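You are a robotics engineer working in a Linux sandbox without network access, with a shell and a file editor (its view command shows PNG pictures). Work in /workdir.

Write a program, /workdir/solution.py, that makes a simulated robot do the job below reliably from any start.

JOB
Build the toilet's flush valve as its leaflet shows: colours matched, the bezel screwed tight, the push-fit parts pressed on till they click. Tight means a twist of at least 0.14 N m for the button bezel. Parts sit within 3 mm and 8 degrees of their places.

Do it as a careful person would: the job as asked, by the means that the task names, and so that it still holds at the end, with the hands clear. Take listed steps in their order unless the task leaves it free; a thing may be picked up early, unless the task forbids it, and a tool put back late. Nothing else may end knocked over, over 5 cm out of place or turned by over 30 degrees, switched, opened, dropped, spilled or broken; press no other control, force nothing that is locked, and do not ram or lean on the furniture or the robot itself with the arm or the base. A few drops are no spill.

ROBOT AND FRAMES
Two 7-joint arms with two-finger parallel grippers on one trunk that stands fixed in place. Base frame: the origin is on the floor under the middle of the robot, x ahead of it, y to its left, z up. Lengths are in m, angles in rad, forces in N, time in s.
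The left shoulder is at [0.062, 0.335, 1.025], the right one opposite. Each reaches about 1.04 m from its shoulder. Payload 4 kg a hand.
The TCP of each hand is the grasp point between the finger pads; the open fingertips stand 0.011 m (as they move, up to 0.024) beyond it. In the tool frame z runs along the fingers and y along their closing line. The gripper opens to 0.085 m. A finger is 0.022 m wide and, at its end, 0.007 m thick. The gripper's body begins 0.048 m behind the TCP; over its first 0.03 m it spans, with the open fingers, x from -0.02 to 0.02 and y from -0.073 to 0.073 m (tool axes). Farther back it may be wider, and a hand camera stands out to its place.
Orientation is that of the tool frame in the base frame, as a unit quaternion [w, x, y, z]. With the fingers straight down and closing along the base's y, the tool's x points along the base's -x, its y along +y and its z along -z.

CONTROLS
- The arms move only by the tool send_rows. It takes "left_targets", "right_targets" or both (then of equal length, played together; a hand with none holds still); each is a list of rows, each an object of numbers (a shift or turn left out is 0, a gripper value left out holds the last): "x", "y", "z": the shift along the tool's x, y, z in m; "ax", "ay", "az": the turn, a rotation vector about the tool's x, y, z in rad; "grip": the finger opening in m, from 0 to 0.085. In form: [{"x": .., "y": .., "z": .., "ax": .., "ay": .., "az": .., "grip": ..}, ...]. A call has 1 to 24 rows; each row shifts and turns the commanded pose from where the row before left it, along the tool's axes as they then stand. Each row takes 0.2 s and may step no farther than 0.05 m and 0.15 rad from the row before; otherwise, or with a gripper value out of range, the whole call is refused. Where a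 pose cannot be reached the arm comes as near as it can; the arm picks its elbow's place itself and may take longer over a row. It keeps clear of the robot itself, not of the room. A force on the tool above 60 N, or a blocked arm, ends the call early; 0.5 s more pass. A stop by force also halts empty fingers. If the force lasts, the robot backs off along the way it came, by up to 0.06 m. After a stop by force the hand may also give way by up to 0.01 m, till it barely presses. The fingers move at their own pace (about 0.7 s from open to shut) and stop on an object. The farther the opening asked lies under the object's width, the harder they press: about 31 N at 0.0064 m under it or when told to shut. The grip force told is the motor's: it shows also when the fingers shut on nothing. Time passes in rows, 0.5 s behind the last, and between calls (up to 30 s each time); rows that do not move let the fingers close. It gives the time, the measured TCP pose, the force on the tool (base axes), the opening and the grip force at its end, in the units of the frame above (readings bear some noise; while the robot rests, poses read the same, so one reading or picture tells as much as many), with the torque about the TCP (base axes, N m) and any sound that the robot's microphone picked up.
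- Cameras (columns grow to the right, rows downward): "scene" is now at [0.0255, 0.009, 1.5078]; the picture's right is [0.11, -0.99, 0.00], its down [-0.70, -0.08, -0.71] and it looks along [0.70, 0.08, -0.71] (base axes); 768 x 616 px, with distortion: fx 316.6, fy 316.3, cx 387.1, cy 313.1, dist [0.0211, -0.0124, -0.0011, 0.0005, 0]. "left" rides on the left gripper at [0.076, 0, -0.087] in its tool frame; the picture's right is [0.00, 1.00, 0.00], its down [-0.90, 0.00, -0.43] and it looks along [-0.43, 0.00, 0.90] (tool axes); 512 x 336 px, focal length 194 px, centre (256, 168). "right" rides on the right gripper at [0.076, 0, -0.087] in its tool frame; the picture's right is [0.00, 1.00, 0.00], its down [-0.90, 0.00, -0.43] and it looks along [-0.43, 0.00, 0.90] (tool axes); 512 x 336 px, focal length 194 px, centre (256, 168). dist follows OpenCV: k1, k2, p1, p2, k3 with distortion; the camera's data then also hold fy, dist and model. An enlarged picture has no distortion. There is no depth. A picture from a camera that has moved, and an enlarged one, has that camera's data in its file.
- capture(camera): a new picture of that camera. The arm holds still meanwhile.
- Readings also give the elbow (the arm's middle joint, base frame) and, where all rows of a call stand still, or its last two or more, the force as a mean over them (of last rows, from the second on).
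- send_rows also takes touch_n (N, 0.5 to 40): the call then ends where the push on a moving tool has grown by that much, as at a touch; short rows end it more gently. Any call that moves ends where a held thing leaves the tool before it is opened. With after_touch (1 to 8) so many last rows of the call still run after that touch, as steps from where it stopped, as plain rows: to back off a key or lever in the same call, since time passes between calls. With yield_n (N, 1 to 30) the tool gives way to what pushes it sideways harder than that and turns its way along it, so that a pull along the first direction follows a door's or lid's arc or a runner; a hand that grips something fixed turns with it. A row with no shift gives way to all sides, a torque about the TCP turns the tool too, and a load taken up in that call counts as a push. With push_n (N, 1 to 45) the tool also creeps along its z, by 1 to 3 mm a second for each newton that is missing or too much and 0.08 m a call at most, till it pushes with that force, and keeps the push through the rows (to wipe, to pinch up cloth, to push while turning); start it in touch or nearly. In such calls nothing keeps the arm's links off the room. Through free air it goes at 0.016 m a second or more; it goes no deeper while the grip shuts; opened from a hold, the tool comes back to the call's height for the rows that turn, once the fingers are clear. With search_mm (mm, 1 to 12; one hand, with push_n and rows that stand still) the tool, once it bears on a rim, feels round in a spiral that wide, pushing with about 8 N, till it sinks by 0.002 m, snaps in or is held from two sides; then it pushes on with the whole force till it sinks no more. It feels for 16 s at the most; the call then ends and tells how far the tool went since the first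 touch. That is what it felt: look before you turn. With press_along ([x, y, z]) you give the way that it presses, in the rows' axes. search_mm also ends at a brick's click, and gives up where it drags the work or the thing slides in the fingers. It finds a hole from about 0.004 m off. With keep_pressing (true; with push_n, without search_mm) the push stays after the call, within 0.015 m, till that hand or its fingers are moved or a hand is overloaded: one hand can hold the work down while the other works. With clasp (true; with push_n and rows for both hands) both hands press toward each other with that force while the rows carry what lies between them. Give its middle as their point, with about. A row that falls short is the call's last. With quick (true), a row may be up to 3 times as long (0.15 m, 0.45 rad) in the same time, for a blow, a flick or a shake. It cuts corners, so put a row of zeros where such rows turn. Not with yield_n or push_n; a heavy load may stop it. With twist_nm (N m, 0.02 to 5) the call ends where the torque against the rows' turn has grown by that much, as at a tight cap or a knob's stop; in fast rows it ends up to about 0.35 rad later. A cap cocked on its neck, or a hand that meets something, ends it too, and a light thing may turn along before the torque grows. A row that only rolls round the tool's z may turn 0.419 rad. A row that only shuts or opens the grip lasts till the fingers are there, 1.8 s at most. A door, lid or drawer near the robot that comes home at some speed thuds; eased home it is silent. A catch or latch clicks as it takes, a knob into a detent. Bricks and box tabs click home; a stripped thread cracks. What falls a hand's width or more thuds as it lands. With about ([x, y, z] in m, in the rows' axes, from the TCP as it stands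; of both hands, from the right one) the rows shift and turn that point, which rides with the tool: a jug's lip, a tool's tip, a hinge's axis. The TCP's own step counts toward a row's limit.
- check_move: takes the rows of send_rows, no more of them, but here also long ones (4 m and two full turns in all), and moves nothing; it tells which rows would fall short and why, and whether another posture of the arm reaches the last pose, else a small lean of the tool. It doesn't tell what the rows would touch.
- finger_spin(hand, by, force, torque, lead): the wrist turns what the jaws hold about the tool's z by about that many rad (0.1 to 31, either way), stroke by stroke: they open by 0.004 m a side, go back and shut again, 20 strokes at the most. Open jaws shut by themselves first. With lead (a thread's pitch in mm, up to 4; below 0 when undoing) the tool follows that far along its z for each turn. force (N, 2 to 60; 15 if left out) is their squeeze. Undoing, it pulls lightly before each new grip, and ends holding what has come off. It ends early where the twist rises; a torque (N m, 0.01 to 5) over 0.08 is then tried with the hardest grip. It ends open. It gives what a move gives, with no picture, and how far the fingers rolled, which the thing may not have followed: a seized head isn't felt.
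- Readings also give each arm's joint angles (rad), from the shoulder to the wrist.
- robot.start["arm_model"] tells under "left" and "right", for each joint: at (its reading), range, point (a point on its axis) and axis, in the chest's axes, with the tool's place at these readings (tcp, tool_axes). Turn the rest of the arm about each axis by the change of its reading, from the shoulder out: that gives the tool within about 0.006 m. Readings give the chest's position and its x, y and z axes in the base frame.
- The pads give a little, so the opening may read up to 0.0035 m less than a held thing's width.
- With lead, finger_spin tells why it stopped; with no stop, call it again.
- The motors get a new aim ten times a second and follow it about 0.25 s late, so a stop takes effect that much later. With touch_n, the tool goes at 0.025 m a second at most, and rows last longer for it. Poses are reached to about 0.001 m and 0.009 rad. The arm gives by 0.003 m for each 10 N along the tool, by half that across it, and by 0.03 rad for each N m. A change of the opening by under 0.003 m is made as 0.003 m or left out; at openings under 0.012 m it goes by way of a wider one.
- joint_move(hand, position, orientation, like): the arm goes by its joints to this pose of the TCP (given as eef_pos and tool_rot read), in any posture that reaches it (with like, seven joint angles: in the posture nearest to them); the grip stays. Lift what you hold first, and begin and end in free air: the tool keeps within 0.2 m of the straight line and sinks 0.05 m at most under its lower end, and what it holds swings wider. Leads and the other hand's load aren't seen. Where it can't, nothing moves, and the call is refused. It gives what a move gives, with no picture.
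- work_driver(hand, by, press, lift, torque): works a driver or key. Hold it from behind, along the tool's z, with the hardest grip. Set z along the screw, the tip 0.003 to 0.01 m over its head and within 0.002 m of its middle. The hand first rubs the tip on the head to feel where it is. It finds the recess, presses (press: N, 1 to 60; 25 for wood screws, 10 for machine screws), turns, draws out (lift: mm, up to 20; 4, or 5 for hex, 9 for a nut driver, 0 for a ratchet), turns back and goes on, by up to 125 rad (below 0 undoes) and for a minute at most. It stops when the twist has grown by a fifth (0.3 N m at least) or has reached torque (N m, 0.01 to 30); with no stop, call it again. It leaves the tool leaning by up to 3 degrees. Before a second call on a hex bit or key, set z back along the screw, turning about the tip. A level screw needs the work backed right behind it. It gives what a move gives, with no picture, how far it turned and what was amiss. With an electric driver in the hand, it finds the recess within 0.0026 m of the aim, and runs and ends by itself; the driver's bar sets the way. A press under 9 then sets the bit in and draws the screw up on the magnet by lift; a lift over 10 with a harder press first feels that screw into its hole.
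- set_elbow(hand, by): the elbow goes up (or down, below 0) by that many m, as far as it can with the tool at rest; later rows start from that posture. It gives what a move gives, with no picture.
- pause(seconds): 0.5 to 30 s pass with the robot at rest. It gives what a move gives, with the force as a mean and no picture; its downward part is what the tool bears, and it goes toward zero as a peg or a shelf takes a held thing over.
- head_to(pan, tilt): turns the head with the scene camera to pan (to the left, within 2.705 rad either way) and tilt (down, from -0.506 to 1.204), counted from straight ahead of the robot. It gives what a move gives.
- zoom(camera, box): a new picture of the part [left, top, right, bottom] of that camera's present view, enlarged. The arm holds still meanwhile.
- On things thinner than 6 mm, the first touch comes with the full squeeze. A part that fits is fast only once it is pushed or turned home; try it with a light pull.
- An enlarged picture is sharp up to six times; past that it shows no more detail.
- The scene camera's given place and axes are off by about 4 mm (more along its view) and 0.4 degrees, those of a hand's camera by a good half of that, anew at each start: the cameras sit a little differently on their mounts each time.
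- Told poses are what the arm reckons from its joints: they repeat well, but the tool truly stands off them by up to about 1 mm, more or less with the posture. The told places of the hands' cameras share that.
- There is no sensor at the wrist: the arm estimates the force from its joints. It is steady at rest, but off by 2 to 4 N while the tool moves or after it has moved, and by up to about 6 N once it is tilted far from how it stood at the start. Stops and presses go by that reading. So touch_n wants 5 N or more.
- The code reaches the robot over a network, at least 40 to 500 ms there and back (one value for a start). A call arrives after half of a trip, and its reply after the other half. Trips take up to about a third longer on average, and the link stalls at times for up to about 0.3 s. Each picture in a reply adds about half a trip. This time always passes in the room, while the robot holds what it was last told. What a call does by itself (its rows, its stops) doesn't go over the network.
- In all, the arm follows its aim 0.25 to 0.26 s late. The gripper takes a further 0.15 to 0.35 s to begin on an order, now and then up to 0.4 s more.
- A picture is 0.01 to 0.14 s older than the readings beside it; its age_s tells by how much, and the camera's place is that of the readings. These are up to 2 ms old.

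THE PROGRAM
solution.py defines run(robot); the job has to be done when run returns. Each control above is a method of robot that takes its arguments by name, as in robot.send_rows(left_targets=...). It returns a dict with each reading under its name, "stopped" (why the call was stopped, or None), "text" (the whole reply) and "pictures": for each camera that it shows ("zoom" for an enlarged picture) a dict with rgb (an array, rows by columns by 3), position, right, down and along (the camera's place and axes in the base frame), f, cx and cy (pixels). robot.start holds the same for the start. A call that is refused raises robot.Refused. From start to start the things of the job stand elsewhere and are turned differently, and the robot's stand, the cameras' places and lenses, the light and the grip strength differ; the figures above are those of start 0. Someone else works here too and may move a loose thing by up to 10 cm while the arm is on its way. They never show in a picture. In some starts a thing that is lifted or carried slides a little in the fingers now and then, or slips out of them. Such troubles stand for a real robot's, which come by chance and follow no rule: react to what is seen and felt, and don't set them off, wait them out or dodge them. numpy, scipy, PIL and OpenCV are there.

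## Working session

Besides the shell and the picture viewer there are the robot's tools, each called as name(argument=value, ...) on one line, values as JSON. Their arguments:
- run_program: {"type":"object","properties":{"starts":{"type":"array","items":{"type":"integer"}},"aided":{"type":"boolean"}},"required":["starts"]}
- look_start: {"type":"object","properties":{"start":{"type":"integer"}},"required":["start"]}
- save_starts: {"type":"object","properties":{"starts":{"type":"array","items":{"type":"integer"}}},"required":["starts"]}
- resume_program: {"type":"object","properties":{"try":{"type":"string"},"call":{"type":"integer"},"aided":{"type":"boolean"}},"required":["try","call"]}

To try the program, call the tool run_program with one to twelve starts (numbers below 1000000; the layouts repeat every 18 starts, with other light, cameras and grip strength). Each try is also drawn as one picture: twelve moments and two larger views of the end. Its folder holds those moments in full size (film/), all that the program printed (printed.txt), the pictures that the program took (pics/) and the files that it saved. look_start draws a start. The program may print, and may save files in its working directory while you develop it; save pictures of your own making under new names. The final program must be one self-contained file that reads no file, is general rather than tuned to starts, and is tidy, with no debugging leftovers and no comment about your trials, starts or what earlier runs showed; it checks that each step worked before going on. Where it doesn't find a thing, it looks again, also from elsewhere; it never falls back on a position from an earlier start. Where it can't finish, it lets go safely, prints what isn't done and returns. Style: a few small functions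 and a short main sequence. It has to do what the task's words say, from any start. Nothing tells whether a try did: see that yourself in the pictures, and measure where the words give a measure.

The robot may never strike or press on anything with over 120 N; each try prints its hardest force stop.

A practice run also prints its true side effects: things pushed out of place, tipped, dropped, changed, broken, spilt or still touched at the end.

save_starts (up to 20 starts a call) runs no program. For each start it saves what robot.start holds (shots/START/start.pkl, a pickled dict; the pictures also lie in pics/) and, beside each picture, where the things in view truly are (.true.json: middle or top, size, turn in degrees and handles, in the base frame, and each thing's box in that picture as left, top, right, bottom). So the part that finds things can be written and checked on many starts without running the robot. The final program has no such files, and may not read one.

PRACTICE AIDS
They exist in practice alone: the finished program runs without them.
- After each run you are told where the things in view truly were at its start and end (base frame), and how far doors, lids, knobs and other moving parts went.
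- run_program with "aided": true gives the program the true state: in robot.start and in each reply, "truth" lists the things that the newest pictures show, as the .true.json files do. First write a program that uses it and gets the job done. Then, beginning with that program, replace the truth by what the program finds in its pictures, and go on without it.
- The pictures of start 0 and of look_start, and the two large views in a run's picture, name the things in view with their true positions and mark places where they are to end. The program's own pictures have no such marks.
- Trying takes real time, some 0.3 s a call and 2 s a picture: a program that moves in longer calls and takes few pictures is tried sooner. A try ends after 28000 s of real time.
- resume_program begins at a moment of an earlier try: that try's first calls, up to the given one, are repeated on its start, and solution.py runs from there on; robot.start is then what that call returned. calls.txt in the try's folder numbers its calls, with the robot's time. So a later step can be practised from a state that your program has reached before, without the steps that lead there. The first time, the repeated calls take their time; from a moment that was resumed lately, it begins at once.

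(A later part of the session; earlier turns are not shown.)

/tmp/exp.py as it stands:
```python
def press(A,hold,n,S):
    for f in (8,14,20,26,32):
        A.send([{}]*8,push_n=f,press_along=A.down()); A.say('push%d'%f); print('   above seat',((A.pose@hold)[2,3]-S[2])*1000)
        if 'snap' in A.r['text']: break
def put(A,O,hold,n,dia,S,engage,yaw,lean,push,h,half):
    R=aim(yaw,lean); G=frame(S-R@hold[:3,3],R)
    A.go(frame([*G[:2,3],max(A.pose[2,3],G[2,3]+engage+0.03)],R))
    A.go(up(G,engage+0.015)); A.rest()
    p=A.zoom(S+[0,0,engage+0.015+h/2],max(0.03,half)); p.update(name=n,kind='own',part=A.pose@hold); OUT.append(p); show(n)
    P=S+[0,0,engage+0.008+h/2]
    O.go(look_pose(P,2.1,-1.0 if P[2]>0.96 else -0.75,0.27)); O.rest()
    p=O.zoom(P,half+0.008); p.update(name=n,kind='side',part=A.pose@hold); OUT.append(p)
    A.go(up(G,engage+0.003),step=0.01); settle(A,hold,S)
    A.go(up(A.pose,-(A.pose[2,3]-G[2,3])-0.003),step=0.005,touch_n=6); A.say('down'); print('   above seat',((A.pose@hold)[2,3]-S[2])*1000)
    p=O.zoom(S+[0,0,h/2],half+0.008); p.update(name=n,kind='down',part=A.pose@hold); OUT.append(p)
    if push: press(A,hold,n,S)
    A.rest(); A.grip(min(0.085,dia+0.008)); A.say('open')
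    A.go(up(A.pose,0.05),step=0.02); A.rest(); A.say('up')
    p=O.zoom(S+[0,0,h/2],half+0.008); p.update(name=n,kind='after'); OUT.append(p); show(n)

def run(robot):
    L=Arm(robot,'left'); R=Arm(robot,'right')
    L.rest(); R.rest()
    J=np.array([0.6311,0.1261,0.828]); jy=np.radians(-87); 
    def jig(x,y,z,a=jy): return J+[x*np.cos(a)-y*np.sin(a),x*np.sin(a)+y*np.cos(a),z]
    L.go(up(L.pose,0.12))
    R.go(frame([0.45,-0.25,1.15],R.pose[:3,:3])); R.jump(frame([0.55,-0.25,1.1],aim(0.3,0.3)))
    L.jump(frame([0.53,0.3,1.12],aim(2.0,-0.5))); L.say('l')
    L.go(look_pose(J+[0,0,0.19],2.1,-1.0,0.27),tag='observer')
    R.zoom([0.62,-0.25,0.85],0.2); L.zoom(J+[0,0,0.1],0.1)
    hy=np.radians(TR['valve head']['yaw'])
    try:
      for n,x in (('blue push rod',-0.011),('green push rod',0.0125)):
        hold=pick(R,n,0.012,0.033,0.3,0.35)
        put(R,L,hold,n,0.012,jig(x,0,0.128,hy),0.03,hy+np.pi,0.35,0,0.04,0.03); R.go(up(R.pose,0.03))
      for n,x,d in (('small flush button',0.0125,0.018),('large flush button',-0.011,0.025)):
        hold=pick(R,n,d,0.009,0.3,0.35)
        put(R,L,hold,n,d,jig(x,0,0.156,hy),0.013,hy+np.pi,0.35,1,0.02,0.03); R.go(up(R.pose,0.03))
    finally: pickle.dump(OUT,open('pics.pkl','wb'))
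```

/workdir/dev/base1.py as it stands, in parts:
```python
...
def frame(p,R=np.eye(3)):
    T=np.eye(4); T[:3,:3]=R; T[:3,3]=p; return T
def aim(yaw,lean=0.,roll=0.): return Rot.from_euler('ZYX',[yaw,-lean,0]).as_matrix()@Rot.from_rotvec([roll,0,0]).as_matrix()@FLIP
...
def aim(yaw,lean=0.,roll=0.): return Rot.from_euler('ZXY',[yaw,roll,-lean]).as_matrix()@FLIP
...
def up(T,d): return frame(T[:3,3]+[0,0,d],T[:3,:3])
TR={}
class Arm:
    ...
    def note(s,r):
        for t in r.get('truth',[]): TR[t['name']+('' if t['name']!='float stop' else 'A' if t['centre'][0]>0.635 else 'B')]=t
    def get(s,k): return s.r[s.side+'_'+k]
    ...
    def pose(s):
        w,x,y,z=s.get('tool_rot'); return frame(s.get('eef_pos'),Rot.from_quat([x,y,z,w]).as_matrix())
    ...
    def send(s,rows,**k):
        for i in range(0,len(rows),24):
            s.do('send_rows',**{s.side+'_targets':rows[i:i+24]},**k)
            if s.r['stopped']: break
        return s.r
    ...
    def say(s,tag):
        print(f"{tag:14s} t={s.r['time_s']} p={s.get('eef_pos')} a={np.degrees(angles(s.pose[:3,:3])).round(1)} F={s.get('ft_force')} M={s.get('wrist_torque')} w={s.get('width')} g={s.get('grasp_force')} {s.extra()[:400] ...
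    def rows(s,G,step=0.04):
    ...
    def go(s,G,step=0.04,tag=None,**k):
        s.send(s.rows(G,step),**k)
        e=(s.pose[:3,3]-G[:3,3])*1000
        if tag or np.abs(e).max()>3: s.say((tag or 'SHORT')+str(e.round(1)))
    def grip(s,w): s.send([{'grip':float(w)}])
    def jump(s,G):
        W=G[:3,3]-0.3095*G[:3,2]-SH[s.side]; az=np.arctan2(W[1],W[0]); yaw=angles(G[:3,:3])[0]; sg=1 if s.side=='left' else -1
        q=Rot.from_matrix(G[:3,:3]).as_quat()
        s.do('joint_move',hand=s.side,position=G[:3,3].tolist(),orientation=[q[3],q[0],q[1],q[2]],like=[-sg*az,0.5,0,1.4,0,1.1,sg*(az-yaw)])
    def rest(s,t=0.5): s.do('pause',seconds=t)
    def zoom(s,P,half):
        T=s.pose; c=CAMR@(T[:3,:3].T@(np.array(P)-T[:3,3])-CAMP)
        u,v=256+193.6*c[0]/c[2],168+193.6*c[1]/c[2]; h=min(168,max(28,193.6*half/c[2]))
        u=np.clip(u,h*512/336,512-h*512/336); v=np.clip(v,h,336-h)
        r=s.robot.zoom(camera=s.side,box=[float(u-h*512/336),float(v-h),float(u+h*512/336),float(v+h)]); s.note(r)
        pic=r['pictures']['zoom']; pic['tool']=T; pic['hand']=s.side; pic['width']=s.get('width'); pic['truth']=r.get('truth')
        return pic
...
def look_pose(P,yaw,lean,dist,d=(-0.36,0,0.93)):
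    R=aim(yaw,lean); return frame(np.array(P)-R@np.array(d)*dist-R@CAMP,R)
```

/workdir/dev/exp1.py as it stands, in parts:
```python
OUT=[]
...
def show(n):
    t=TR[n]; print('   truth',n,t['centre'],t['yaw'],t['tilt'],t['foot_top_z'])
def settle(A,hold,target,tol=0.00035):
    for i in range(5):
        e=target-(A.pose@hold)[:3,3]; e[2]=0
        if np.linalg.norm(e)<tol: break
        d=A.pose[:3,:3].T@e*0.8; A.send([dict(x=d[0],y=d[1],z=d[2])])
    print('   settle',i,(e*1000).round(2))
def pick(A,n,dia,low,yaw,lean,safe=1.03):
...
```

```bash
cd /workdir; cut -c1-250 runs/014_start8/printed.txt | sed 's/stopped in row.*/STOP/' | head -n 70; cat > dev/showp.py <<'EOF'
import sys,pickle
from PIL import Image, ImageDraw
P=pickle.load(open(sys.argv[1],'rb')); cols=int(sys.argv[2]); sc=float(sys.argv[3])
if isinstance(P,tuple): P=P[0]
idx=eval(sys.argv[4]) if len(sys.argv)>4 else range(len(P))
w,h=int(512*sc),int(336*sc); idx=list(idx)
W=Image.new('RGB',(w*cols,h*((len(idx)+cols-1)//cols)))
for k,i in enumerate(idx):
    p=P[i]; im=Image.fromarray(p['rgb']).resize((w,h),Image.LANCZOS); ImageDraw.Draw(im).text((3,3),f"{i} {p.get('name')} {p.get('kind')}",fill=(255,0,255)); W.paste(im,((k%cols)*w,(k//cols)*h))
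W.save('/tmp/a.png')
EOF
python dev/showp.py runs/014_start8/pics.pkl 4 0.9
```

```text
l              t=395.3 p=[0.5298, 0.2997, 1.1197] a=[114.6 -28.6   0.2] F=[1.1, 1.0, 0.3] M=[-0.13, 0.28, -0.21] w=0.068 g=0.1 
observer[0.3 0.1 0.5] t=396.9 p=[0.5559, 0.2553, 1.0893] a=[120.  -57.2  -0.3] F=[1.1, 0.5, 1.6] M=[0.14, 0.31, -0.34] w=0.068 g=0.0 
   settle 4 [ 0.05 -0.06  0.  ]
grip blue push rod t=408.7 p=[0.7013, -0.3186, 0.8919] a=[17.4 20.2  0.3] F=[-1.1, -1.6, 0.8] M=[0.19, -0.06, -0.01] w=0.012 g=28.1 
   truth blue push rod [0.676, -0.369, 0.837] -120.0 84 [0.828, 0.846]
   settle 4 [-0.14  0.57  0.  ]
down           t=425.7 p=[0.6332, 0.1319, 1.0124] a=[67.8 19.7 -0. ] F=[-0.8, -1.6, -0.7] M=[0.22, -0.07, 0.0] w=0.0041 g=0.1 
   above seat -3.5513047123399977
open           t=428.0 p=[0.6329, 0.1322, 1.0129] a=[67.9 19.8 -0.1] F=[-0.6, -1.6, -0.5] M=[0.22, -0.05, 0.01] w=0.02 g=0.0 
up             t=430.4 p=[0.6327, 0.1314, 1.0632] a=[67.9 19.9 -0.1] F=[0.1, -1.0, -1.4] M=[0.28, -0.02, -0.07] w=0.02 g=0.0 
   truth blue push rod [0.676, -0.369, 0.837] -120.0 84 [0.828, 0.846]
   settle 4 [-0.21  0.19  0.  ]
grip green push rod t=445.9 p=[0.6104, -0.3449, 0.8914] a=[17.2 20.   0.2] F=[0.0, 0.1, 0.2] M=[0.05, 0.06, 0.03] w=0.0116 g=27.9 
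   truth green push rod [0.626, 0.116, 1.02] -33.0 0 [1.0, 1.04]
   settle 4 [-0.22 -0.68  0.  ]
SHORT[-0.9  0.3 30.7] t=464.0 p=[0.6233, 0.1089, 1.0431] a=[67.9 20.3 -0.4] F=[-0.6, -0.9, -2.4] M=[0.18, -0.11, -0.11] w=0.0116 g=27.9 STOP
down           t=464.0 p=[0.6233, 0.1089, 1.0431] a=[67.9 20.3 -0.4] F=[-0.6, -0.9, -2.4] M=[0.18, -0.11, -0.11] w=0.0116 g=27.9 STOP
   above seat 27.741141394265423
open           t=466.3 p=[0.6233, 0.1087, 1.0433] a=[67.9 20.3 -0.4] F=[-0.7, -0.9, -2.4] M=[0.17, -0.12, -0.12] w=0.0209 g=0.0 
up             t=468.5 p=[0.6243, 0.1083, 1.093] a=[67.9 20.2 -0.3] F=[-1.3, -1.5, -2.3] M=[0.28, -0.23, -0.16] w=0.0209 g=0.0 
   truth green push rod [0.626, 0.114, 0.976] -33.0 0 [0.956, 0.996]
SHORT[-0.7 -0.   3.6] t=478.0 p=[0.6688, -0.3147, 0.8715] a=[17.6 20.3  0.4] F=[-0.8, -2.1, 2.4] M=[0.31, -0.03, 0.08] w=0.03 g=0.5 
   settle 4 [ 0.43 -0.31  0.  ]
grip small flush button t=483.4 p=[0.6713, -0.3155, 0.8696] a=[17.3 20.1  0.1] F=[-0.8, -1.8, 2.9] M=[0.25, -0.06, 0.13] w=0.0176 g=22.5 
   truth small flush button [0.628, 0.114, 1.022] 125.0 0 [1.012, 1.032]
   settle 4 [-0.15  0.68  0.  ]
SHORT[-0.1 -0.9  3.4] t=499.0 p=[0.6258, 0.1097, 1.022] a=[68.  20.1  0.3] F=[-2.5, -1.4, 2.4] M=[0.0, 0.05, 0.01] w=0.0176 g=22.3 heard: snap
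down           t=499.0 p=[0.6258, 0.1097, 1.022] a=[68.  20.1  0.3] F=[-2.5, -1.4, 2.4] M=[0.0, 0.05, 0.01] w=0.0176 g=22.3 heard: snap
   above seat 0.4091603122290399
push8          t=501.3 p=[0.6255, 0.1098, 1.022] a=[68.  20.3 -0.2] F=[-3.9, -2.0, 8.4] M=[0.05, 0.08, -0.02] w=0.0176 g=22.8 
   above seat 0.4102275021459212
push14         t=503.4 p=[0.6254, 0.1097, 1.0219] a=[67.9 20.7 -0.4] F=[-3.8, -3.6, 13.9] M=[0.17, 0.02, -0.05] w=0.0176 g=22.6 
   above seat 0.3366935925132042
push20         t=505.6 p=[0.6255, 0.1098, 1.0217] a=[67.9 21.  -0.8] F=[-5.4, -5.1, 19.7] M=[0.19, 0.04, -0.02] w=0.0176 g=22.5 
   above seat 0.15900024229287268
push26         t=507.8 p=[0.6259, 0.1108, 1.0123] a=[67.9 21.2 -0.7] F=[-4.8, -3.1, 23.0] M=[0.04, 0.09, -0.1] w=0.0176 g=23.0 
   above seat -9.22043624254243
push32         t=509.9 p=[0.6255, 0.1113, 1.0106] a=[68.  21.5 -0.6] F=[-4.8, -5.4, 32.4] M=[0.16, 0.29, -0.01] w=0.0176 g=23.4 
   above seat -10.890183808911047
open           t=513.0 p=[0.6256, 0.1118, 1.0107] a=[68.  21.6 -0.4] F=[-1.0, 1.1, -2.0] M=[0.22, -0.25, -0.13] w=0.0256 g=0.1 
SHORT[  0.6  -1.6 -33.4] t=514.2 p=[0.6262, 0.1102, 1.0273] a=[67.9 20.2 -0.1] F=[1.1, -0.5, -2.7] M=[0.17, 0.18, -0.01] w=0.026 g=0.1 
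up             t=515.2 p=[0.626, 0.1106, 1.0278] a=[68.  20.3 -0.1] F=[0.7, -1.0, -1.9] M=[0.18, 0.09, -0.06] w=0.026 g=0.0 
   truth small flush button [0.627, 0.113, 0.994] 126.0 0 [0.984, 1.004]
   settle 4 [-0.22  0.51  0.  ]
grip large flush button t=530.5 p=[0.5396, -0.2782, 0.8684] a=[17.4 20.1  0.2] F=[-1.3, 0.9, 0.7] M=[-0.07, -0.07, -0.15] w=0.0248 g=24.6 
   truth large flush button [0.635, 0.137, 1.022] 75.0 1 [1.012, 1.032]
   settle 4 [ 1.   -0.48  0.  ]
SHORT[-0.5  0.5  7.1] t=546.6 p=[0.6327, 0.1316, 1.0245] a=[68.2 20.2 -0.3] F=[0.6, -1.7, -1.3] M=[0.25, 0.07, 0.06] w=0.0248 g=24.8 STOP
down           t=546.6 p=[0.6327, 0.1316, 1.0245] a=[68.2 20.2 -0.3] F=[0.6, -1.7, -1.3] M=[0.25, 0.07, 0.06] w=0.0248 g=24.8 STOP
   above seat 4.119901522217417
push8          t=548.8 p=[0.633, 0.1318, 1.0242] a=[68.2 20.4 -0.3] F=[-1.2, -3.4, 8.3] M=[0.41, 0.06, 0.05] w=0.0248 g=25.6 
   above seat 3.8349359548046635
push14         t=551.0 p=[0.6332, 0.1313, 1.0224] a=[68.  20.5 -0.7] F=[-0.2, -2.1, 12.9] M=[0.14, 0.08, -0.02] w=0.0248 g=25.4 heard: pop
   above seat 2.0572624971626485
push20         t=553.2 p=[0.6331, 0.1313, 1.0223] a=[68.  21.  -0.8] F=[-1.4, -3.2, 20.0] M=[0.1, 0.13, -0.01] w=0.0248 g=25.5 
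   above seat 2.0075764430729226
push26         t=555.3 p=[0.6336, 0.1318, 1.0217] a=[68.1 21.5 -1.1] F=[-3.2, -4.6, 25.5] M=[0.16, 0.09, -0.04] w=0.0248 g=25.9 
   above seat 1.4723182975104887
push32         t=557.5 p=[0.6334, 0.1314, 1.0104] a=[68.1 21.4 -0.7] F=[-5.2, -4.4, 27.0] M=[0.11, 0.07, -0.11] w=0.0248 g=26.3 heard: snap
   above seat -9.854565661007175
open           t=560.6 p=[0.6339, 0.131, 1.0111] a=[68.1 21.4 -0.6] F=[-3.4, -0.9, -1.3] M=[0.11, -0.28, -0.18] w=0.0328 g=0.0 
SHORT[ -0.4   0.9 -29. ] t=561.9 p=[0.6335, 0.1319, 1.0321] a=[68.  19.8  0.1] F=[-1.3, -1.6, -1.0] M=[0.18, -0.04, 0.0] w=0.0328 g=0.0 
up             t=563.0 p=[0.6335, 0.1318, 1.0323] a=[68.  19.8  0.1] F=[-1.0, -1.6, -1.8] M=[0.22, -0.04, -0.01] w=0.0328 g=0.1 
   truth large flush button [0.636, 0.136, 0.996] 75.0 11 [0.984, 1.009]
```

View /tmp/a.png

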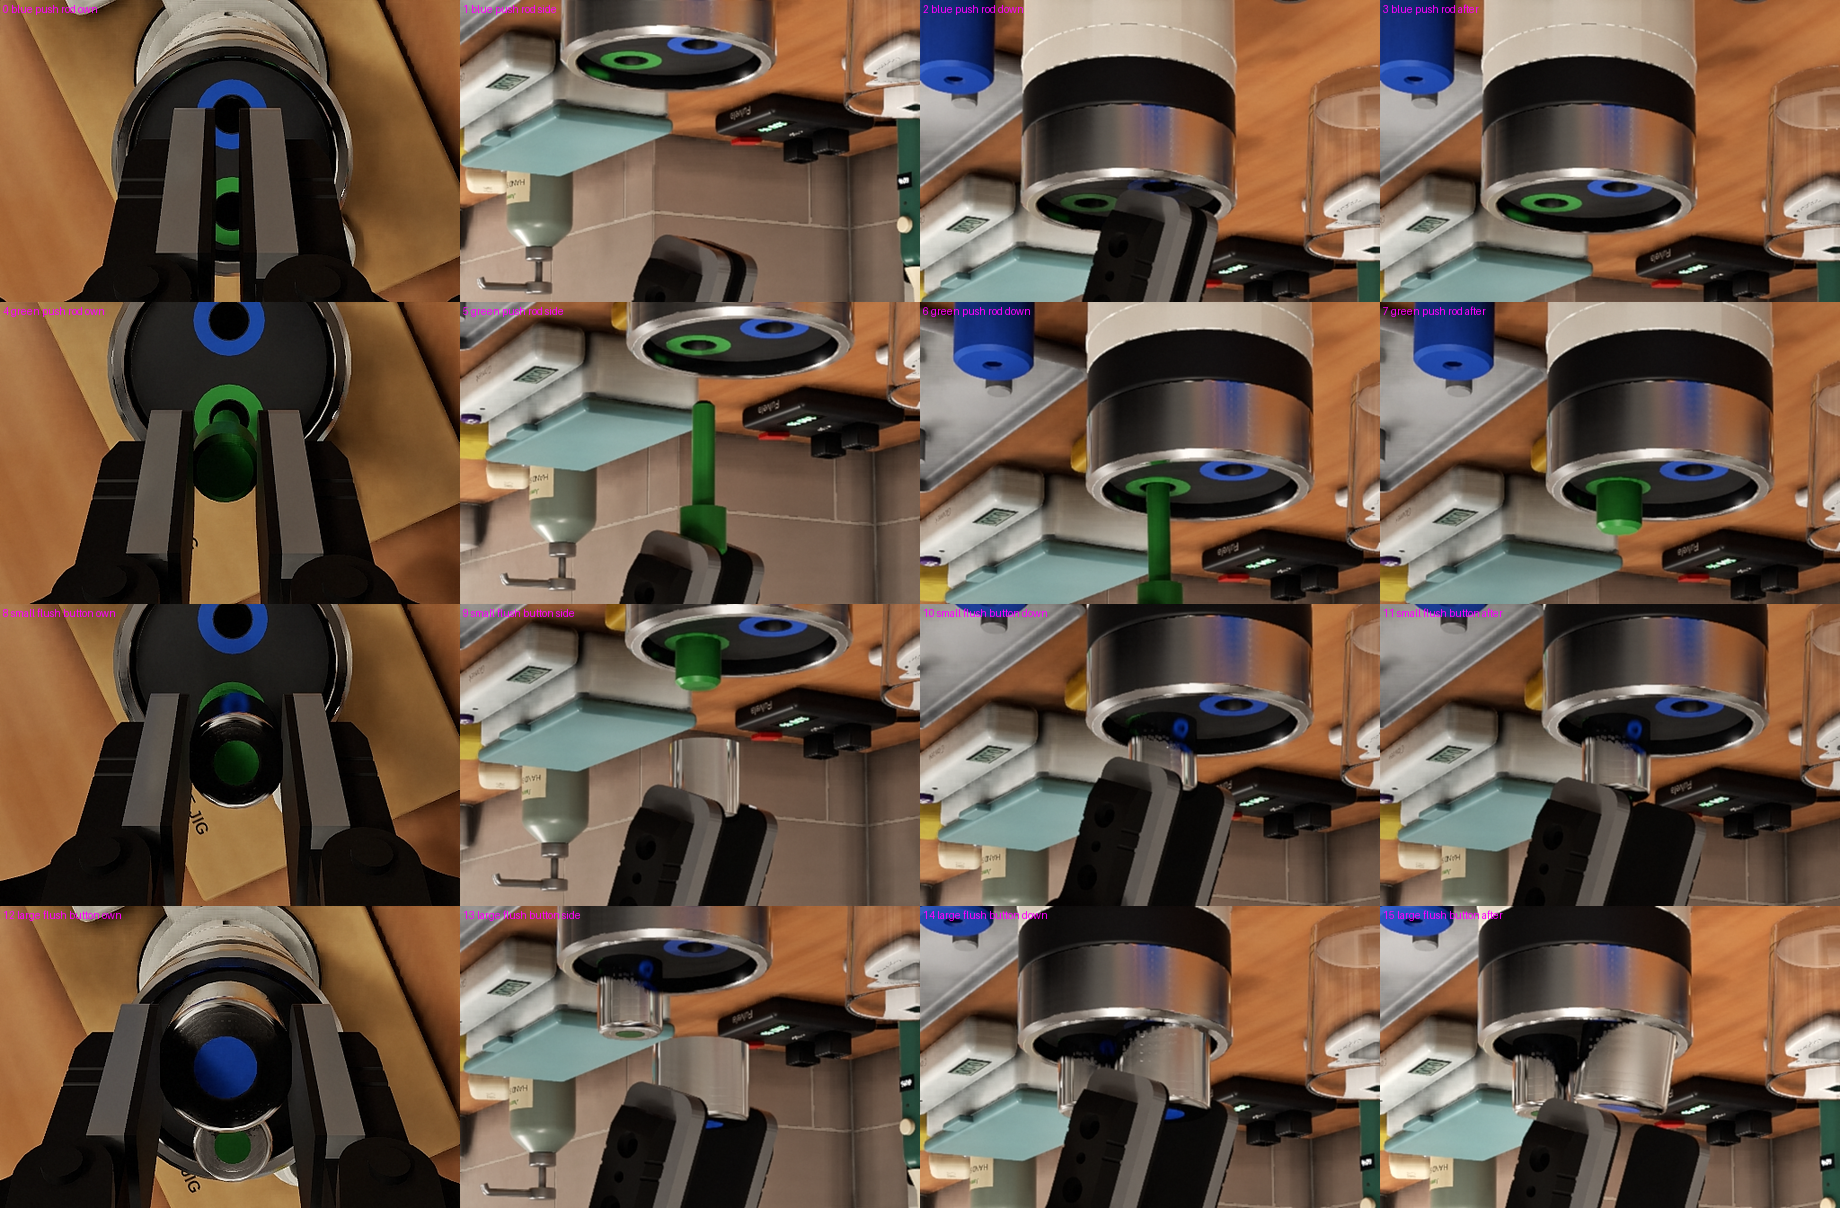

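```bash
cd /workdir; python - <<'EOF'
s=open('/tmp/exp.py').read()
s=s[:s.index('def run(robot)')]
s=s.replace("A.go(up(G,engage+0.003),step=0.01); settle(A,hold,S)","""
    for dz in (0.012,0.009,0.006,0.003):
        e=S+[0,0,engage+dz]-(A.pose@hold)[:3,3]; d=A.pose[:3,:3].T@e; A.send([dict(x=d[0],y=d[1],z=d[2])]); print('   e',((S+[0,0,engage+dz]-(A.pose@hold)[:3,3])*1000).round(2),end='')
    print()""").replace("(8,14,20,26,32)","(5,8,11,14,17,20,26)").replace("engage+0.015","engage+0.017")
s=s.replace("A.go(up(A.pose,0.05),step=0.02); A.rest()","A.rest(); A.go(up(A.pose,0.05),step=0.02); A.rest(); A.go(up(A.pose,0.03))")
s+='''
def run(robot):
    L=Arm(robot,'left'); R=Arm(robot,'right')
    L.rest(); R.rest()
    J=np.array([0.6311,0.1261,0.828]); jy=np.radians(-87); 
    def jig(x,y,z,a=jy): return J+[x*np.cos(a)-y*np.sin(a),x*np.sin(a)+y*np.cos(a),z]
    L.go(up(L.pose,0.12))
    R.go(frame([0.45,-0.25,1.15],R.pose[:3,:3])); R.jump(frame([0.55,-0.25,1.1],aim(0.3,0.3)))
    L.jump(frame([0.53,0.3,1.12],aim(2.0,-0.5))); L.say('l')
    L.go(look_pose(J+[0,0,0.19],2.1,-1.0,0.27),tag='observer')
    R.zoom([0.62,-0.25,0.85],0.2); L.zoom(J+[0,0,0.1],0.1)
    hy=np.radians(TR['valve head']['yaw'])
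    try:
      for n,x in (('blue push rod',-0.011),):
        hold=pick(R,n,0.012,0.029,0.3,0.35); R.say('lifted')
        put(R,L,hold,n,0.012,jig(x,0,0.136,hy),0.022,hy+np.pi,0.35,0,0.04,0.03)
      for n,x,d in (('large flush button',-0.011,0.025),):
        hold=pick(R,n,d,0.009,0.3,0.35)
        put(R,L,hold,n,d,jig(x,0,0.156,hy),0.013,hy+np.pi,0.35,1,0.02,0.03)
      L.go(frame([0.53,0.33,1.12],aim(2.0,-0.5)))
      for n,y,h in (('blue float',0.028,0.044),('green float',-0.028,0.030)):
        hold=pick(R,n,0.035,h-0.015,0.3,0.35)
        put(R,None,hold,n,0.035,jig(-0.07,y,0.06),0.037,0.6,0.35,0,h,0.035)
      for n,y in (('float stopA',0.028),('float stopB',-0.028)):
        hold=pick(R,n,0.016,0.004,0.3,0.35)
        put(R,None,hold,n,0.016,jig(-0.07,y,0.088),0.009,0.6,0.35,1,0.013,0.02)
      R.go(frame([0.55,-0.25,1.1],aim(0.3,0.3)))
      L.jump(frame([0.6,0.33,1.12],aim(0,0.35))); L.zoom([0.68,0.33,0.85],0.1)
      n='overflow tube'; hold=pick(L,n,0.028,0.07,0,0.35)
      put(L,None,hold,n,0.028,jig(0.08,0,0.030),0.016,-0.3,0.35,1,0.095,0.06)
      L.go(frame([0.6,0.33,1.12],aim(0,0.35)))
      n='overflow funnel'; hold=pick(R,n,0.041,0.024,0.3,0.35)
      put(R,None,hold,n,0.041,jig(0.08,0,0.115),0.012,0.6,0.35,1,0.036,0.04)
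    finally: pickle.dump(OUT,open('pics.pkl','wb'))
'''
s=s.replace("    O.go(look_pose(P,2.1,-1.0 if P[2]>0.96 else -0.75,0.27)); O.rest()\n    p=O.zoom(P,half+0.008);","    if O: O.go(look_pose(P,2.1,-1.0,0.27)); O.rest()\n    p=see(A,O,P,half+0.008);").replace("O.zoom(S+","see(A,O,S+")
s='''def see(A,O,P,half):
    if O: return O.zoom(P,half)
    c=A.robot.start['pictures'].get('scene') or SC[0]; C=np.array([c['right'],c['down'],c['along']]); q=C@(P-c['position']); u,v=c['cx']+c['f']*q[0]/q[2],c['cy']+c['f']*q[1]/q[2]
    return A.robot.zoom(camera='scene',box=[u-64,v-51,u+64,v+51])['pictures']['zoom']
SC=[]
'''+s.replace("    L.rest(); R.rest()\n","    L.rest(); R.rest(); SC.append(robot.capture(camera='scene')['pictures']['scene'])\n")
open('/tmp/exp.py','w').write(s)
EOF
sed -i "s/A.robot.start\['pictures'\].get('scene') or //" /tmp/exp.py
cat dev/base1.py dev/exp1.py /tmp/exp.py > solution.py
```

```text
(no output)
```

resume_program(try="runs/012_start8", call=272, aided=true)

```text
start 8: the program crashed; ended at 653 s after 220 calls; force stops 1, the hardest at 60 N; side effects: fv tube is still touched; fv large button is still touched; picture: runs/015_start8/film.png
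truly, at the start (base frame, m): flush valve outlet middle [0.631, 0.126, 0.876], turned -87.0 degrees; seal washer middle [0.581, 0.323, 0.843], turned -85.0 degrees; lift piston middle [0.697, 0.389, 0.873], turned -138.0 degrees; blue float middle [0.653, -0.08, 0.85], turned 37.0 degrees; blue push rod middle [0.707, -0.317, 0.852], turned -58.0 degrees; green float middle [0.623, -0.163, 0.847], turned -92.0 degrees; green push rod middle [0.616, -0.343, 0.852], turned -83.0 degrees; valve cage middle [0.668, 0.501, 0.882], turned -85.0 degrees; valve head middle [0.566, 0.492, 0.849], turned -85.0 degrees; button bezel middle [0.595, 0.41, 0.841], turned 94.0 degrees; overflow tube middle [0.682, 0.331, 0.879], turned -85.0 degrees; overflow funnel middle [0.616, -0.221, 0.85], turned -14.0 degrees; float stop middle [0.671, -0.149, 0.838], turned -27.0 degrees; float stop middle [0.582, -0.149, 0.838], turned 51.0 degrees; large flush button middle [0.545, -0.277, 0.842], turned 21.0 degrees; small flush button middle [0.675, -0.313, 0.842], turned 75.0 degrees
truly, at the end (base frame, m): flush valve outlet middle [0.652, 0.06, 0.876], turned -86.0 degrees; seal washer middle [0.651, 0.06, 0.86], turned -103.0 degrees; lift piston middle [0.651, 0.06, 0.904], turned -153.0 degrees; blue float middle [0.675, 0.131, 0.88], turned 68.0 degrees; green float middle [0.671, 0.264, 0.845], turned -149.0 degrees; green push rod middle [0.616, -0.343, 0.852], turned -83.0 degrees; valve cage middle [0.652, 0.06, 0.908], turned -123.0 degrees; valve head middle [0.652, 0.06, 0.967], turned -111.0 degrees; button bezel middle [0.652, 0.06, 0.979], turned 82.0 degrees; overflow tube middle [0.64, 0.042, 1.036], turned -108.0 degrees; overflow funnel middle [0.616,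 -0.222, 0.85], turned -15.0 degrees; float stop middle [0.672, -0.149, 0.838], turned -27.0 degrees; float stop middle [0.602, 0.199, 0.834], turned 77.0 degrees; large flush button middle [0.658, 0.07, 0.994], turned 29.0 degrees; small flush button middle [0.675, -0.313, 0.842], turned 75.0 degrees; silver ring middle [0.78, 0.01, 0.832], turned -90.0 degrees
truly, parts that move: ultraviolet box lid turns from 0 (shut) to 100 (open) degrees: -0 at the start, -0 to -0 on the way, -0 at the end; top centre bench drawer slides from 0 (shut) to 380 (open) mm: 0 at the start, 0 to 0 on the way, 0 at the end
46] a=[34.4 21.4  0.4] F=[-4.9, -3.9, 26.1] M=[0.01, 0.07, -0.08] w=0.0155 g=27.3 
   above seat -91.65989874747804
open           t=620.1 p=[0.5959, 0.1985, 0.8546] a=[34.5 21.3  0.5] F=[-1.1, 1.5, -0.4] M=[0.32, -0.06, 0.08] w=0.0239 g=0.1 
SHORT[  0.   -6.5 -26.9] t=622.5 p=[0.5958, 0.1919, 0.8777] a=[34.5 19.9 -0. ] F=[-1.7, -0.4, -1.2] M=[0.12, -0.2, -0.15] w=0.0244 g=0.1 
up             t=624.4 p=[0.5961, 0.192, 0.9084] a=[34.5 19.7 -0.1] F=[0.1, 0.2, -0.2] M=[-0.05, -0.02, -0.08] w=0.0244 g=0.0 
   truth float stopB [0.602, 0.199, 0.834] 77.0 0 [0.828, 0.841]
   settle 1 [-0.29  0.08  0.  ]
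grip overflow tube t=642.2 p=[0.6766, 0.3307, 0.9286] a=[-0.1 20.   0.4] F=[0.3, -0.5, 1.1] M=[0.08, 0.1, 0.0] w=0.0284 g=31.5 
SHORT[ 4.3 -4.9 38.3] t=648.7 p=[0.6345, 0.0432, 1.0259] a=[-17.3  23.1  -0.8] F=[0.8, 0.3, 1.6] M=[-0.04, 0.29, -0.1] w=0.028 g=30.1 stops so far: 1, the hardest at 60 N | stopped in row 4 (left hand): the force on the tool passed its limit at 60 N (the readings are from after the stop); the commanded pose is now the measured one
   truth overflow tube [0.641, 0.041, 1.037] -107.0 1 [0.989, 1.084]
   e [-13.04   8.62 -39.68]   e [-18.46  10.21 -43.17]Traceback (most recent call last):
  File "<frozen runpy>", line 203, in _run_module_as_main
  File "<frozen runpy>", line 88, in _run_code
  File "solution.py", line 172, in run
    put(L,None,hold,n,0.028,jig(0.08,0,0.030),0.016,-0.3,0.35,1,0.095,0.06)
    ~~~^^^^^^^^^^^^^^^^^^^^^^^^^^^^^^^^^^^^^^^^^^^^^^^^^^^^^^^^^^^^^^^^^^^^
  File "solution.py", line 134, in put
    e=S+[0,0,engage+dz]-(A.pose@hold)[:3,3]; d=A.pose[:3,:3].T@e; A.send([dict(x=d[0],y=d[1],z=d[2])]); print('   e',((S+[0,0,engage+dz]-(A.pose@hold)[:3,3])*1000).round(2),end='')
                                                                  ~~~~~~^^^^^^^^^^^^^^^^^^^^^^^^^^^^^^
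  File "solution.py", line 30, in send
    s.do('send_rows',**{s.side+'_targets':rows[i:i+24]},**k)
    ~~~~^^^^^^^^^^^^^^^^^^^^^^^^^^^^^^^^^^^^^^^^^^^^^^^^^^^^
  File "solution.py", line 27, in do
    s.r=getattr(s.robot,name)(**k); s.note(s.r); return s.r
        ~~~~~~~~~~~~~~~~~~~~~^^^^^
           ~~~~~~~~~~~~^^
Refused: row 1 steps farther than a row can; nothing moved
```

```bash
cd /workdir; cut -c1-200 runs/015_start8/printed.txt | sed 's/stopped in row.*/STOP/' | head -n 62; python dev/showp.py runs/015_start8/pics.pkl 6 0.6
```

```text
l              t=395.4 p=[0.53, 0.2996, 1.1199] a=[ 1.144e+02 -2.860e+01 -1.000e-01] F=[0.4, 0.5, 0.8] M=[-0.05, 0.15, -0.09] w=0.068 g=0.1 
observer[0.2 0.6 0.9] t=396.9 p=[0.5558, 0.2558, 1.0897] a=[ 1.203e+02 -5.730e+01 -1.000e-01] F=[0.9, 1.1, 1.8] M=[0.12, 0.24, -0.22] w=0.068 g=0.0 
   settle 2 [-0.26 -0.22  0.  ]
grip blue push rod t=406.9 p=[0.7019, -0.3184, 0.8871] a=[17.5 19.8 -0.1] F=[-0.1, 1.3, 0.8] M=[-0.14, 0.11, -0.21] w=0.012 g=27.5 
lifted         t=409.6 p=[0.7011, -0.3192, 1.0701] a=[17.  20.2  0.3] F=[0.2, -0.3, -2.4] M=[0.09, 0.03, -0.09] w=0.012 g=28.2 
   truth blue push rod [0.635, 0.137, 1.023] -7.0 1 [1.002, 1.043]
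   e [ 0.29  0.73 -0.56]   e [-0.16 -0.14  0.34]   e [-0.16  0.06 -0.26]   e [-0.16 -0.04 -0.96]
down           t=421.2 p=[0.6329, 0.1306, 1.0154] a=[68.  20.3  0.1] F=[-1.4, -1.4, -2.1] M=[0.25, -0.23, -0.01] w=0.012 g=28.2 
   above seat -3.6476106004366127
open           t=423.6 p=[0.6327, 0.1308, 1.0152] a=[67.9 20.2  0.1] F=[-1.4, -1.4, -2.2] M=[0.25, -0.23, -0.01] w=0.0196 g=0.1 
up             t=428.3 p=[0.6313, 0.1302, 1.0932] a=[68.  20.3  0.1] F=[-0.9, -0.4, -1.9] M=[0.25, -0.14, -0.15] w=0.0196 g=0.0 
   truth blue push rod [0.635, 0.136, 0.976] -11.0 0 [0.956, 0.996]
SHORT[3.1 1.  3.5] t=434.5 p=[0.5428, -0.2777, 1.0335] a=[17.6 19.9 -0.1] F=[-1.0, -0.4, 0.1] M=[0.14, 0.0, -0.07] w=0.0368 g=0.1 
   settle 3 [0.22 0.1  0.  ]
grip large flush button t=441.9 p=[0.539, -0.2781, 0.8674] a=[17.  20.2 -0.1] F=[-2.4, 0.4, -0.4] M=[-0.02, -0.2, -0.01] w=0.0248 g=25.3 
   truth large flush button [0.635, 0.136, 1.024] 72.0 0 [1.014, 1.034]
   e [-0.1   0.04 -0.48]   e [-0.01 -0.16  0.01]   e [0.1  0.12 0.32]   e [-0.    0.14 -0.08]
SHORT[0.  0.1 3.7] t=455.9 p=[0.6325, 0.1309, 1.0201] a=[68.1 20.4  0.1] F=[1.0, -0.9, 2.4] M=[0.17, 0.19, -0.05] w=0.0248 g=24.5 
down           t=455.9 p=[0.6325, 0.1309, 1.0201] a=[68.1 20.4  0.1] F=[1.0, -0.9, 2.4] M=[0.17, 0.19, -0.05] w=0.0248 g=24.5 
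   above seat 0.7138552421812605
push5          t=458.2 p=[0.6328, 0.131, 1.019] a=[68.1 20.5 -0.1] F=[1.5, -0.5, 4.1] M=[0.13, 0.05, -0.01] w=0.0248 g=25.3 heard: snap
   above seat -0.37037826541119756
open           t=460.8 p=[0.6328, 0.1307, 1.0191] a=[68.1 20.5 -0.1] F=[1.4, -0.3, -1.6] M=[0.12, 0.1, -0.02] w=0.0336 g=0.0 
SHORT[-0.4  1.  -6.2] t=463.2 p=[0.6324, 0.1317, 1.0629] a=[68.2 19.9  0. ] F=[-1.2, -1.2, -2.0] M=[0.2, -0.15, -0.19] w=0.0336 g=0.0 
up             t=465.5 p=[0.631, 0.1313, 1.0926] a=[67.9 20.4 -0.1] F=[-0.3, -0.6, 0.1] M=[-0.03, -0.09, -0.09] w=0.0336 g=0.0 
   truth large flush button [0.635, 0.136, 0.994] 72.0 0 [0.984, 1.004]
   settle 0 [0.15 0.28 0.  ]
grip blue float t=475.8 p=[0.6479, -0.0817, 0.8835] a=[17.4 20.  -0.1] F=[0.0, -0.6, 0.3] M=[0.06, 0.1, -0.03] w=0.036 g=26.2 
SHORT[ -0.3 -40.9   0.1] t=481.4 p=[0.6508, 0.1533, 1.0703] a=[31.6 20.9 -0.3] F=[-0.6, -2.8, -1.7] M=[0.39, -0.14, 0.03] w=0.0356 g=26.1 right hand out of reach, approached as far as the arm can: row
   truth blue float [0.655, 0.197, 0.964] 54.0 0 [0.942, 0.986]
   e [-0.16 -0.04  0.39]   e [-0.2   0.57 -1.1 ]   e [ 0.24 -0.34 -0.11]   e [ 0.6  -0.53  1.1 ]
SHORT[ 1.2 -0.1  7.2] t=489.7 p=[0.6517, 0.1946, 0.9477] a=[34.7 19.9 -0.1] F=[1.8, 0.7, 1.5] M=[0.07, 0.24, 0.09] w=0.0356 g=26.2 STOP
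down           t=489.7 p=[0.6517, 0.1946, 0.9477] a=[34.7 19.9 -0.1] F=[1.8, 0.7, 1.5] M=[0.07, 0.24, 0.09] w=0.0356 g=26.2 STOP
   above seat 4.18944364334406
open           t=492.3 p=[0.6514, 0.1945, 0.9475] a=[34.7 19.8 -0. ] F=[0.7, -0.2, -0.3] M=[0.16, 0.13, -0.05] w=0.0428 g=0.1 
SHORT[ -1.6  -0.5 -19.2] t=497.0 p=[0.6496, 0.1933, 1.0083] a=[34.4 20.2  0.4] F=[-0.7, -0.3, -2.0] M=[0.13, -0.09, -0.09] w=0.0428 g=0.1 right hand out of reach, approached as far as the arm can: row
up             t=497.0 p=[0.6496, 0.1933, 1.0083] a=[34.4 20.2  0.4] F=[-0.7, -0.3, -2.0] M=[0.13, -0.09, -0.09] w=0.0428 g=0.1 right hand out of reach, approached as far as the arm can: row 1 (row 1:
   truth blue float [0.656, 0.197, 0.88] 57.0 0 [0.858, 0.902]
SHORT[ -0.9  -1.5 -11.9] t=498.2 p=[0.6487, 0.1918, 1.0181] a=[34.4 20.7  0.1] F=[-0.6, 0.8, -1.3] M=[-0.1, -0.12, -0.26] w=0.0428 g=0.0 right hand out of reach, approached as far as the arm can: row 
   settle 4 [0.14 0.28 0.  ]
grip green float t=509.8 p=[0.6177, -0.1647, 0.8724] a=[16.9 20.1 -0.2] F=[1.0, -1.2, -2.0] M=[0.13, -0.01, 0.02] w=0.036 g=25.5 
   truth green float [0.599, 0.194, 0.957] -74.0 0 [0.942, 0.972]
   e [-0.44  0.08  0.42]   e [ 0.46  0.28 -0.58]   e [ 0.56 -0.12  0.32]   e [-0.34 -0.12 -0.18]
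down           t=522.7 p=[0.5958, 0.191, 0.9257] a=[34.8 19.9  0.2] F=[-2.8, -0.6, -1.3] M=[0.12, -0.34, 0.01] w=0.036 g=25.4 
   above seat -2.7237079810440434
open           t=525.0 p=[0.5957, 0.191, 0.9259] a=[34.8 19.9  0.2] F=[-2.6, -0.5, -1.5] M=[0.11, -0.33, 0.0] w=0.0428 g=0.1 
up             t=529.1 p=[0.5952, 0.1916, 1.0046] a=[34.8 19.9  0.2] F=[-1.1, -1.5, -2.3] M=[0.37, -0.17, 0.05] w=0.0428 g=0.0 
   truth green float [0.671, 0.264, 0.845] -149.0 90 [0.822, 0.869]
SHORT[ 0.1 -0.1  5.7] t=537.0 p=[0.6656, -0.1508, 0.8687] a=[17.1 19.9  0.2] F=[-0.5, -0.5, 0.6] M=[0.13, 0.09, -0.05] w=0.028 g=0.0 STOP
   settle 0 [0.01 0.06 0.  ]
grip float stopA t=538.2 p=[0.6654, -0.1509, 0.8701] a=[17.1 20.1  0.2] F=[-0.7, -1.0, 2.8] M=[0.16, -0.05, -0.02] w=0.008 g=0.1 
SHORT[ -1.5 -19.9  -0.4] t=546.1 p=[0.649, 0.1742, 1.044] a=[33.5 20.6 -0.2] F=[-1.4, -1.5, -0.5] M=[0.19, -0.15, -0.13] w=0.008 g=0.0 right hand out of reach, approached as far as the arm can: row 9 
   truth float stopA [0.672, -0.149, 0.838] -27.0 0 [0.832, 0.845]
   e [ 0.79 -0.32 -0.01]   e [-0.41 -0.42  0.49]   e [-0.61  0.58 -0.51]   e [ 0.79 -0.02 -0.31]
down           t=553.2 p=[0.6496, 0.1943, 0.9509] a=[34.5 20.2  0. ] F=[-0.8, -0.4, 0.5] M=[0.06, -0.05, -0.1] w=0.008 g=0.0 
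   above seat -3.1914999215360007
push5          t=555.5 p=[0.6495, 0.1944, 0.926] a=[34.5 20.2  0. ] F=[-1.1, -1.4, -0.7] M=[0.24, -0.16, -0.03] w=0.008 g=0.0 
   above seat -28.091499921535924
push8          t=557.6 p=[0.6497, 0.1945, 0.9029] a=[34.5 20.2  0. ] F=[-0.6, 0.5, 0.1] M=[-0.02, -0.05, 0.04] w=0.008 g=0.1 
   above seat -51.191499921535936
push11         t=559.8 p=[0.6479, 0.198, 0.8759] a=[34.3 20.5 -0.4] F=[-2.8, 1.5, 6.9] M=[-0.41, -0.1, -0.07] w=0.008 g=0.7 
   above seat -78.15471398250028
```

View /tmp/a.png

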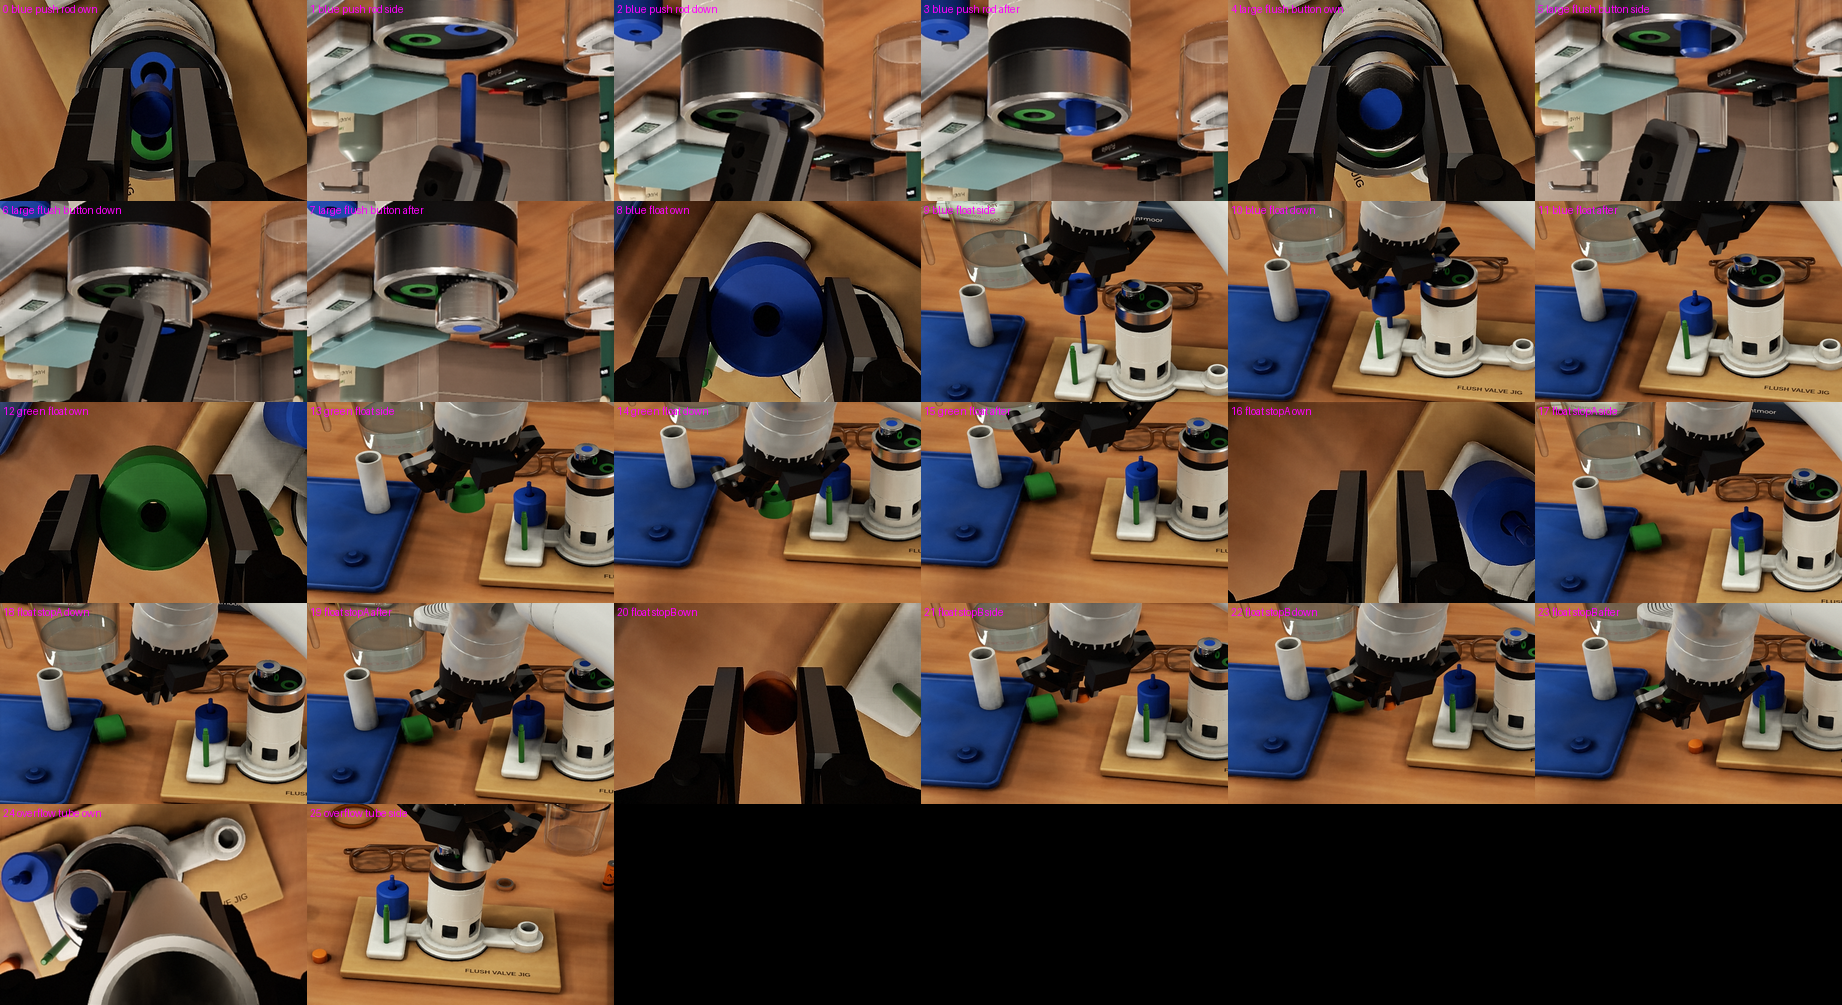

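```bash
cd /workdir; awk '$2>494 && $2<512' runs/015_start8/calls.txt | tr '\n' ';'; cat > /tmp/exp2.py <<'EOF'
def run(robot):
    L=Arm(robot,'left'); R=Arm(robot,'right')
    R.rest()
    def chk():
        R.note(robot.capture(camera='scene')); R.say('r'); show('flush valve outlet')
    chk()
    R.go(frame([*R.pose[:2,3],1.03],R.pose[:3,:3])); chk()
    R.grip(0.047); chk()
    A=R.pose; G=frame([0.6177,-0.1647,1.03],aim(0.3,0.35)); rows=R.rows(G)
    for r in rows: R.send([r]); chk()
EOF
cat dev/base1.py dev/exp1.py /tmp/exp2.py > solution.py
```

```text
368 494.5 s send_rows;369 495.6 s pause;370 497.0 s send_rows;371 497.1 s zoom;372 498.2 s send_rows;373 499.1 s send_rows;374 502.2 s send_rows;375 503.5 s send_rows;376 505.3 s send_rows;377 506.1 s send_rows;378 506.8 s send_rows;379 507.6 s send_rows;380 508.4 s send_rows;381 509.8 s send_rows;382 511.1 s send_rows;
```

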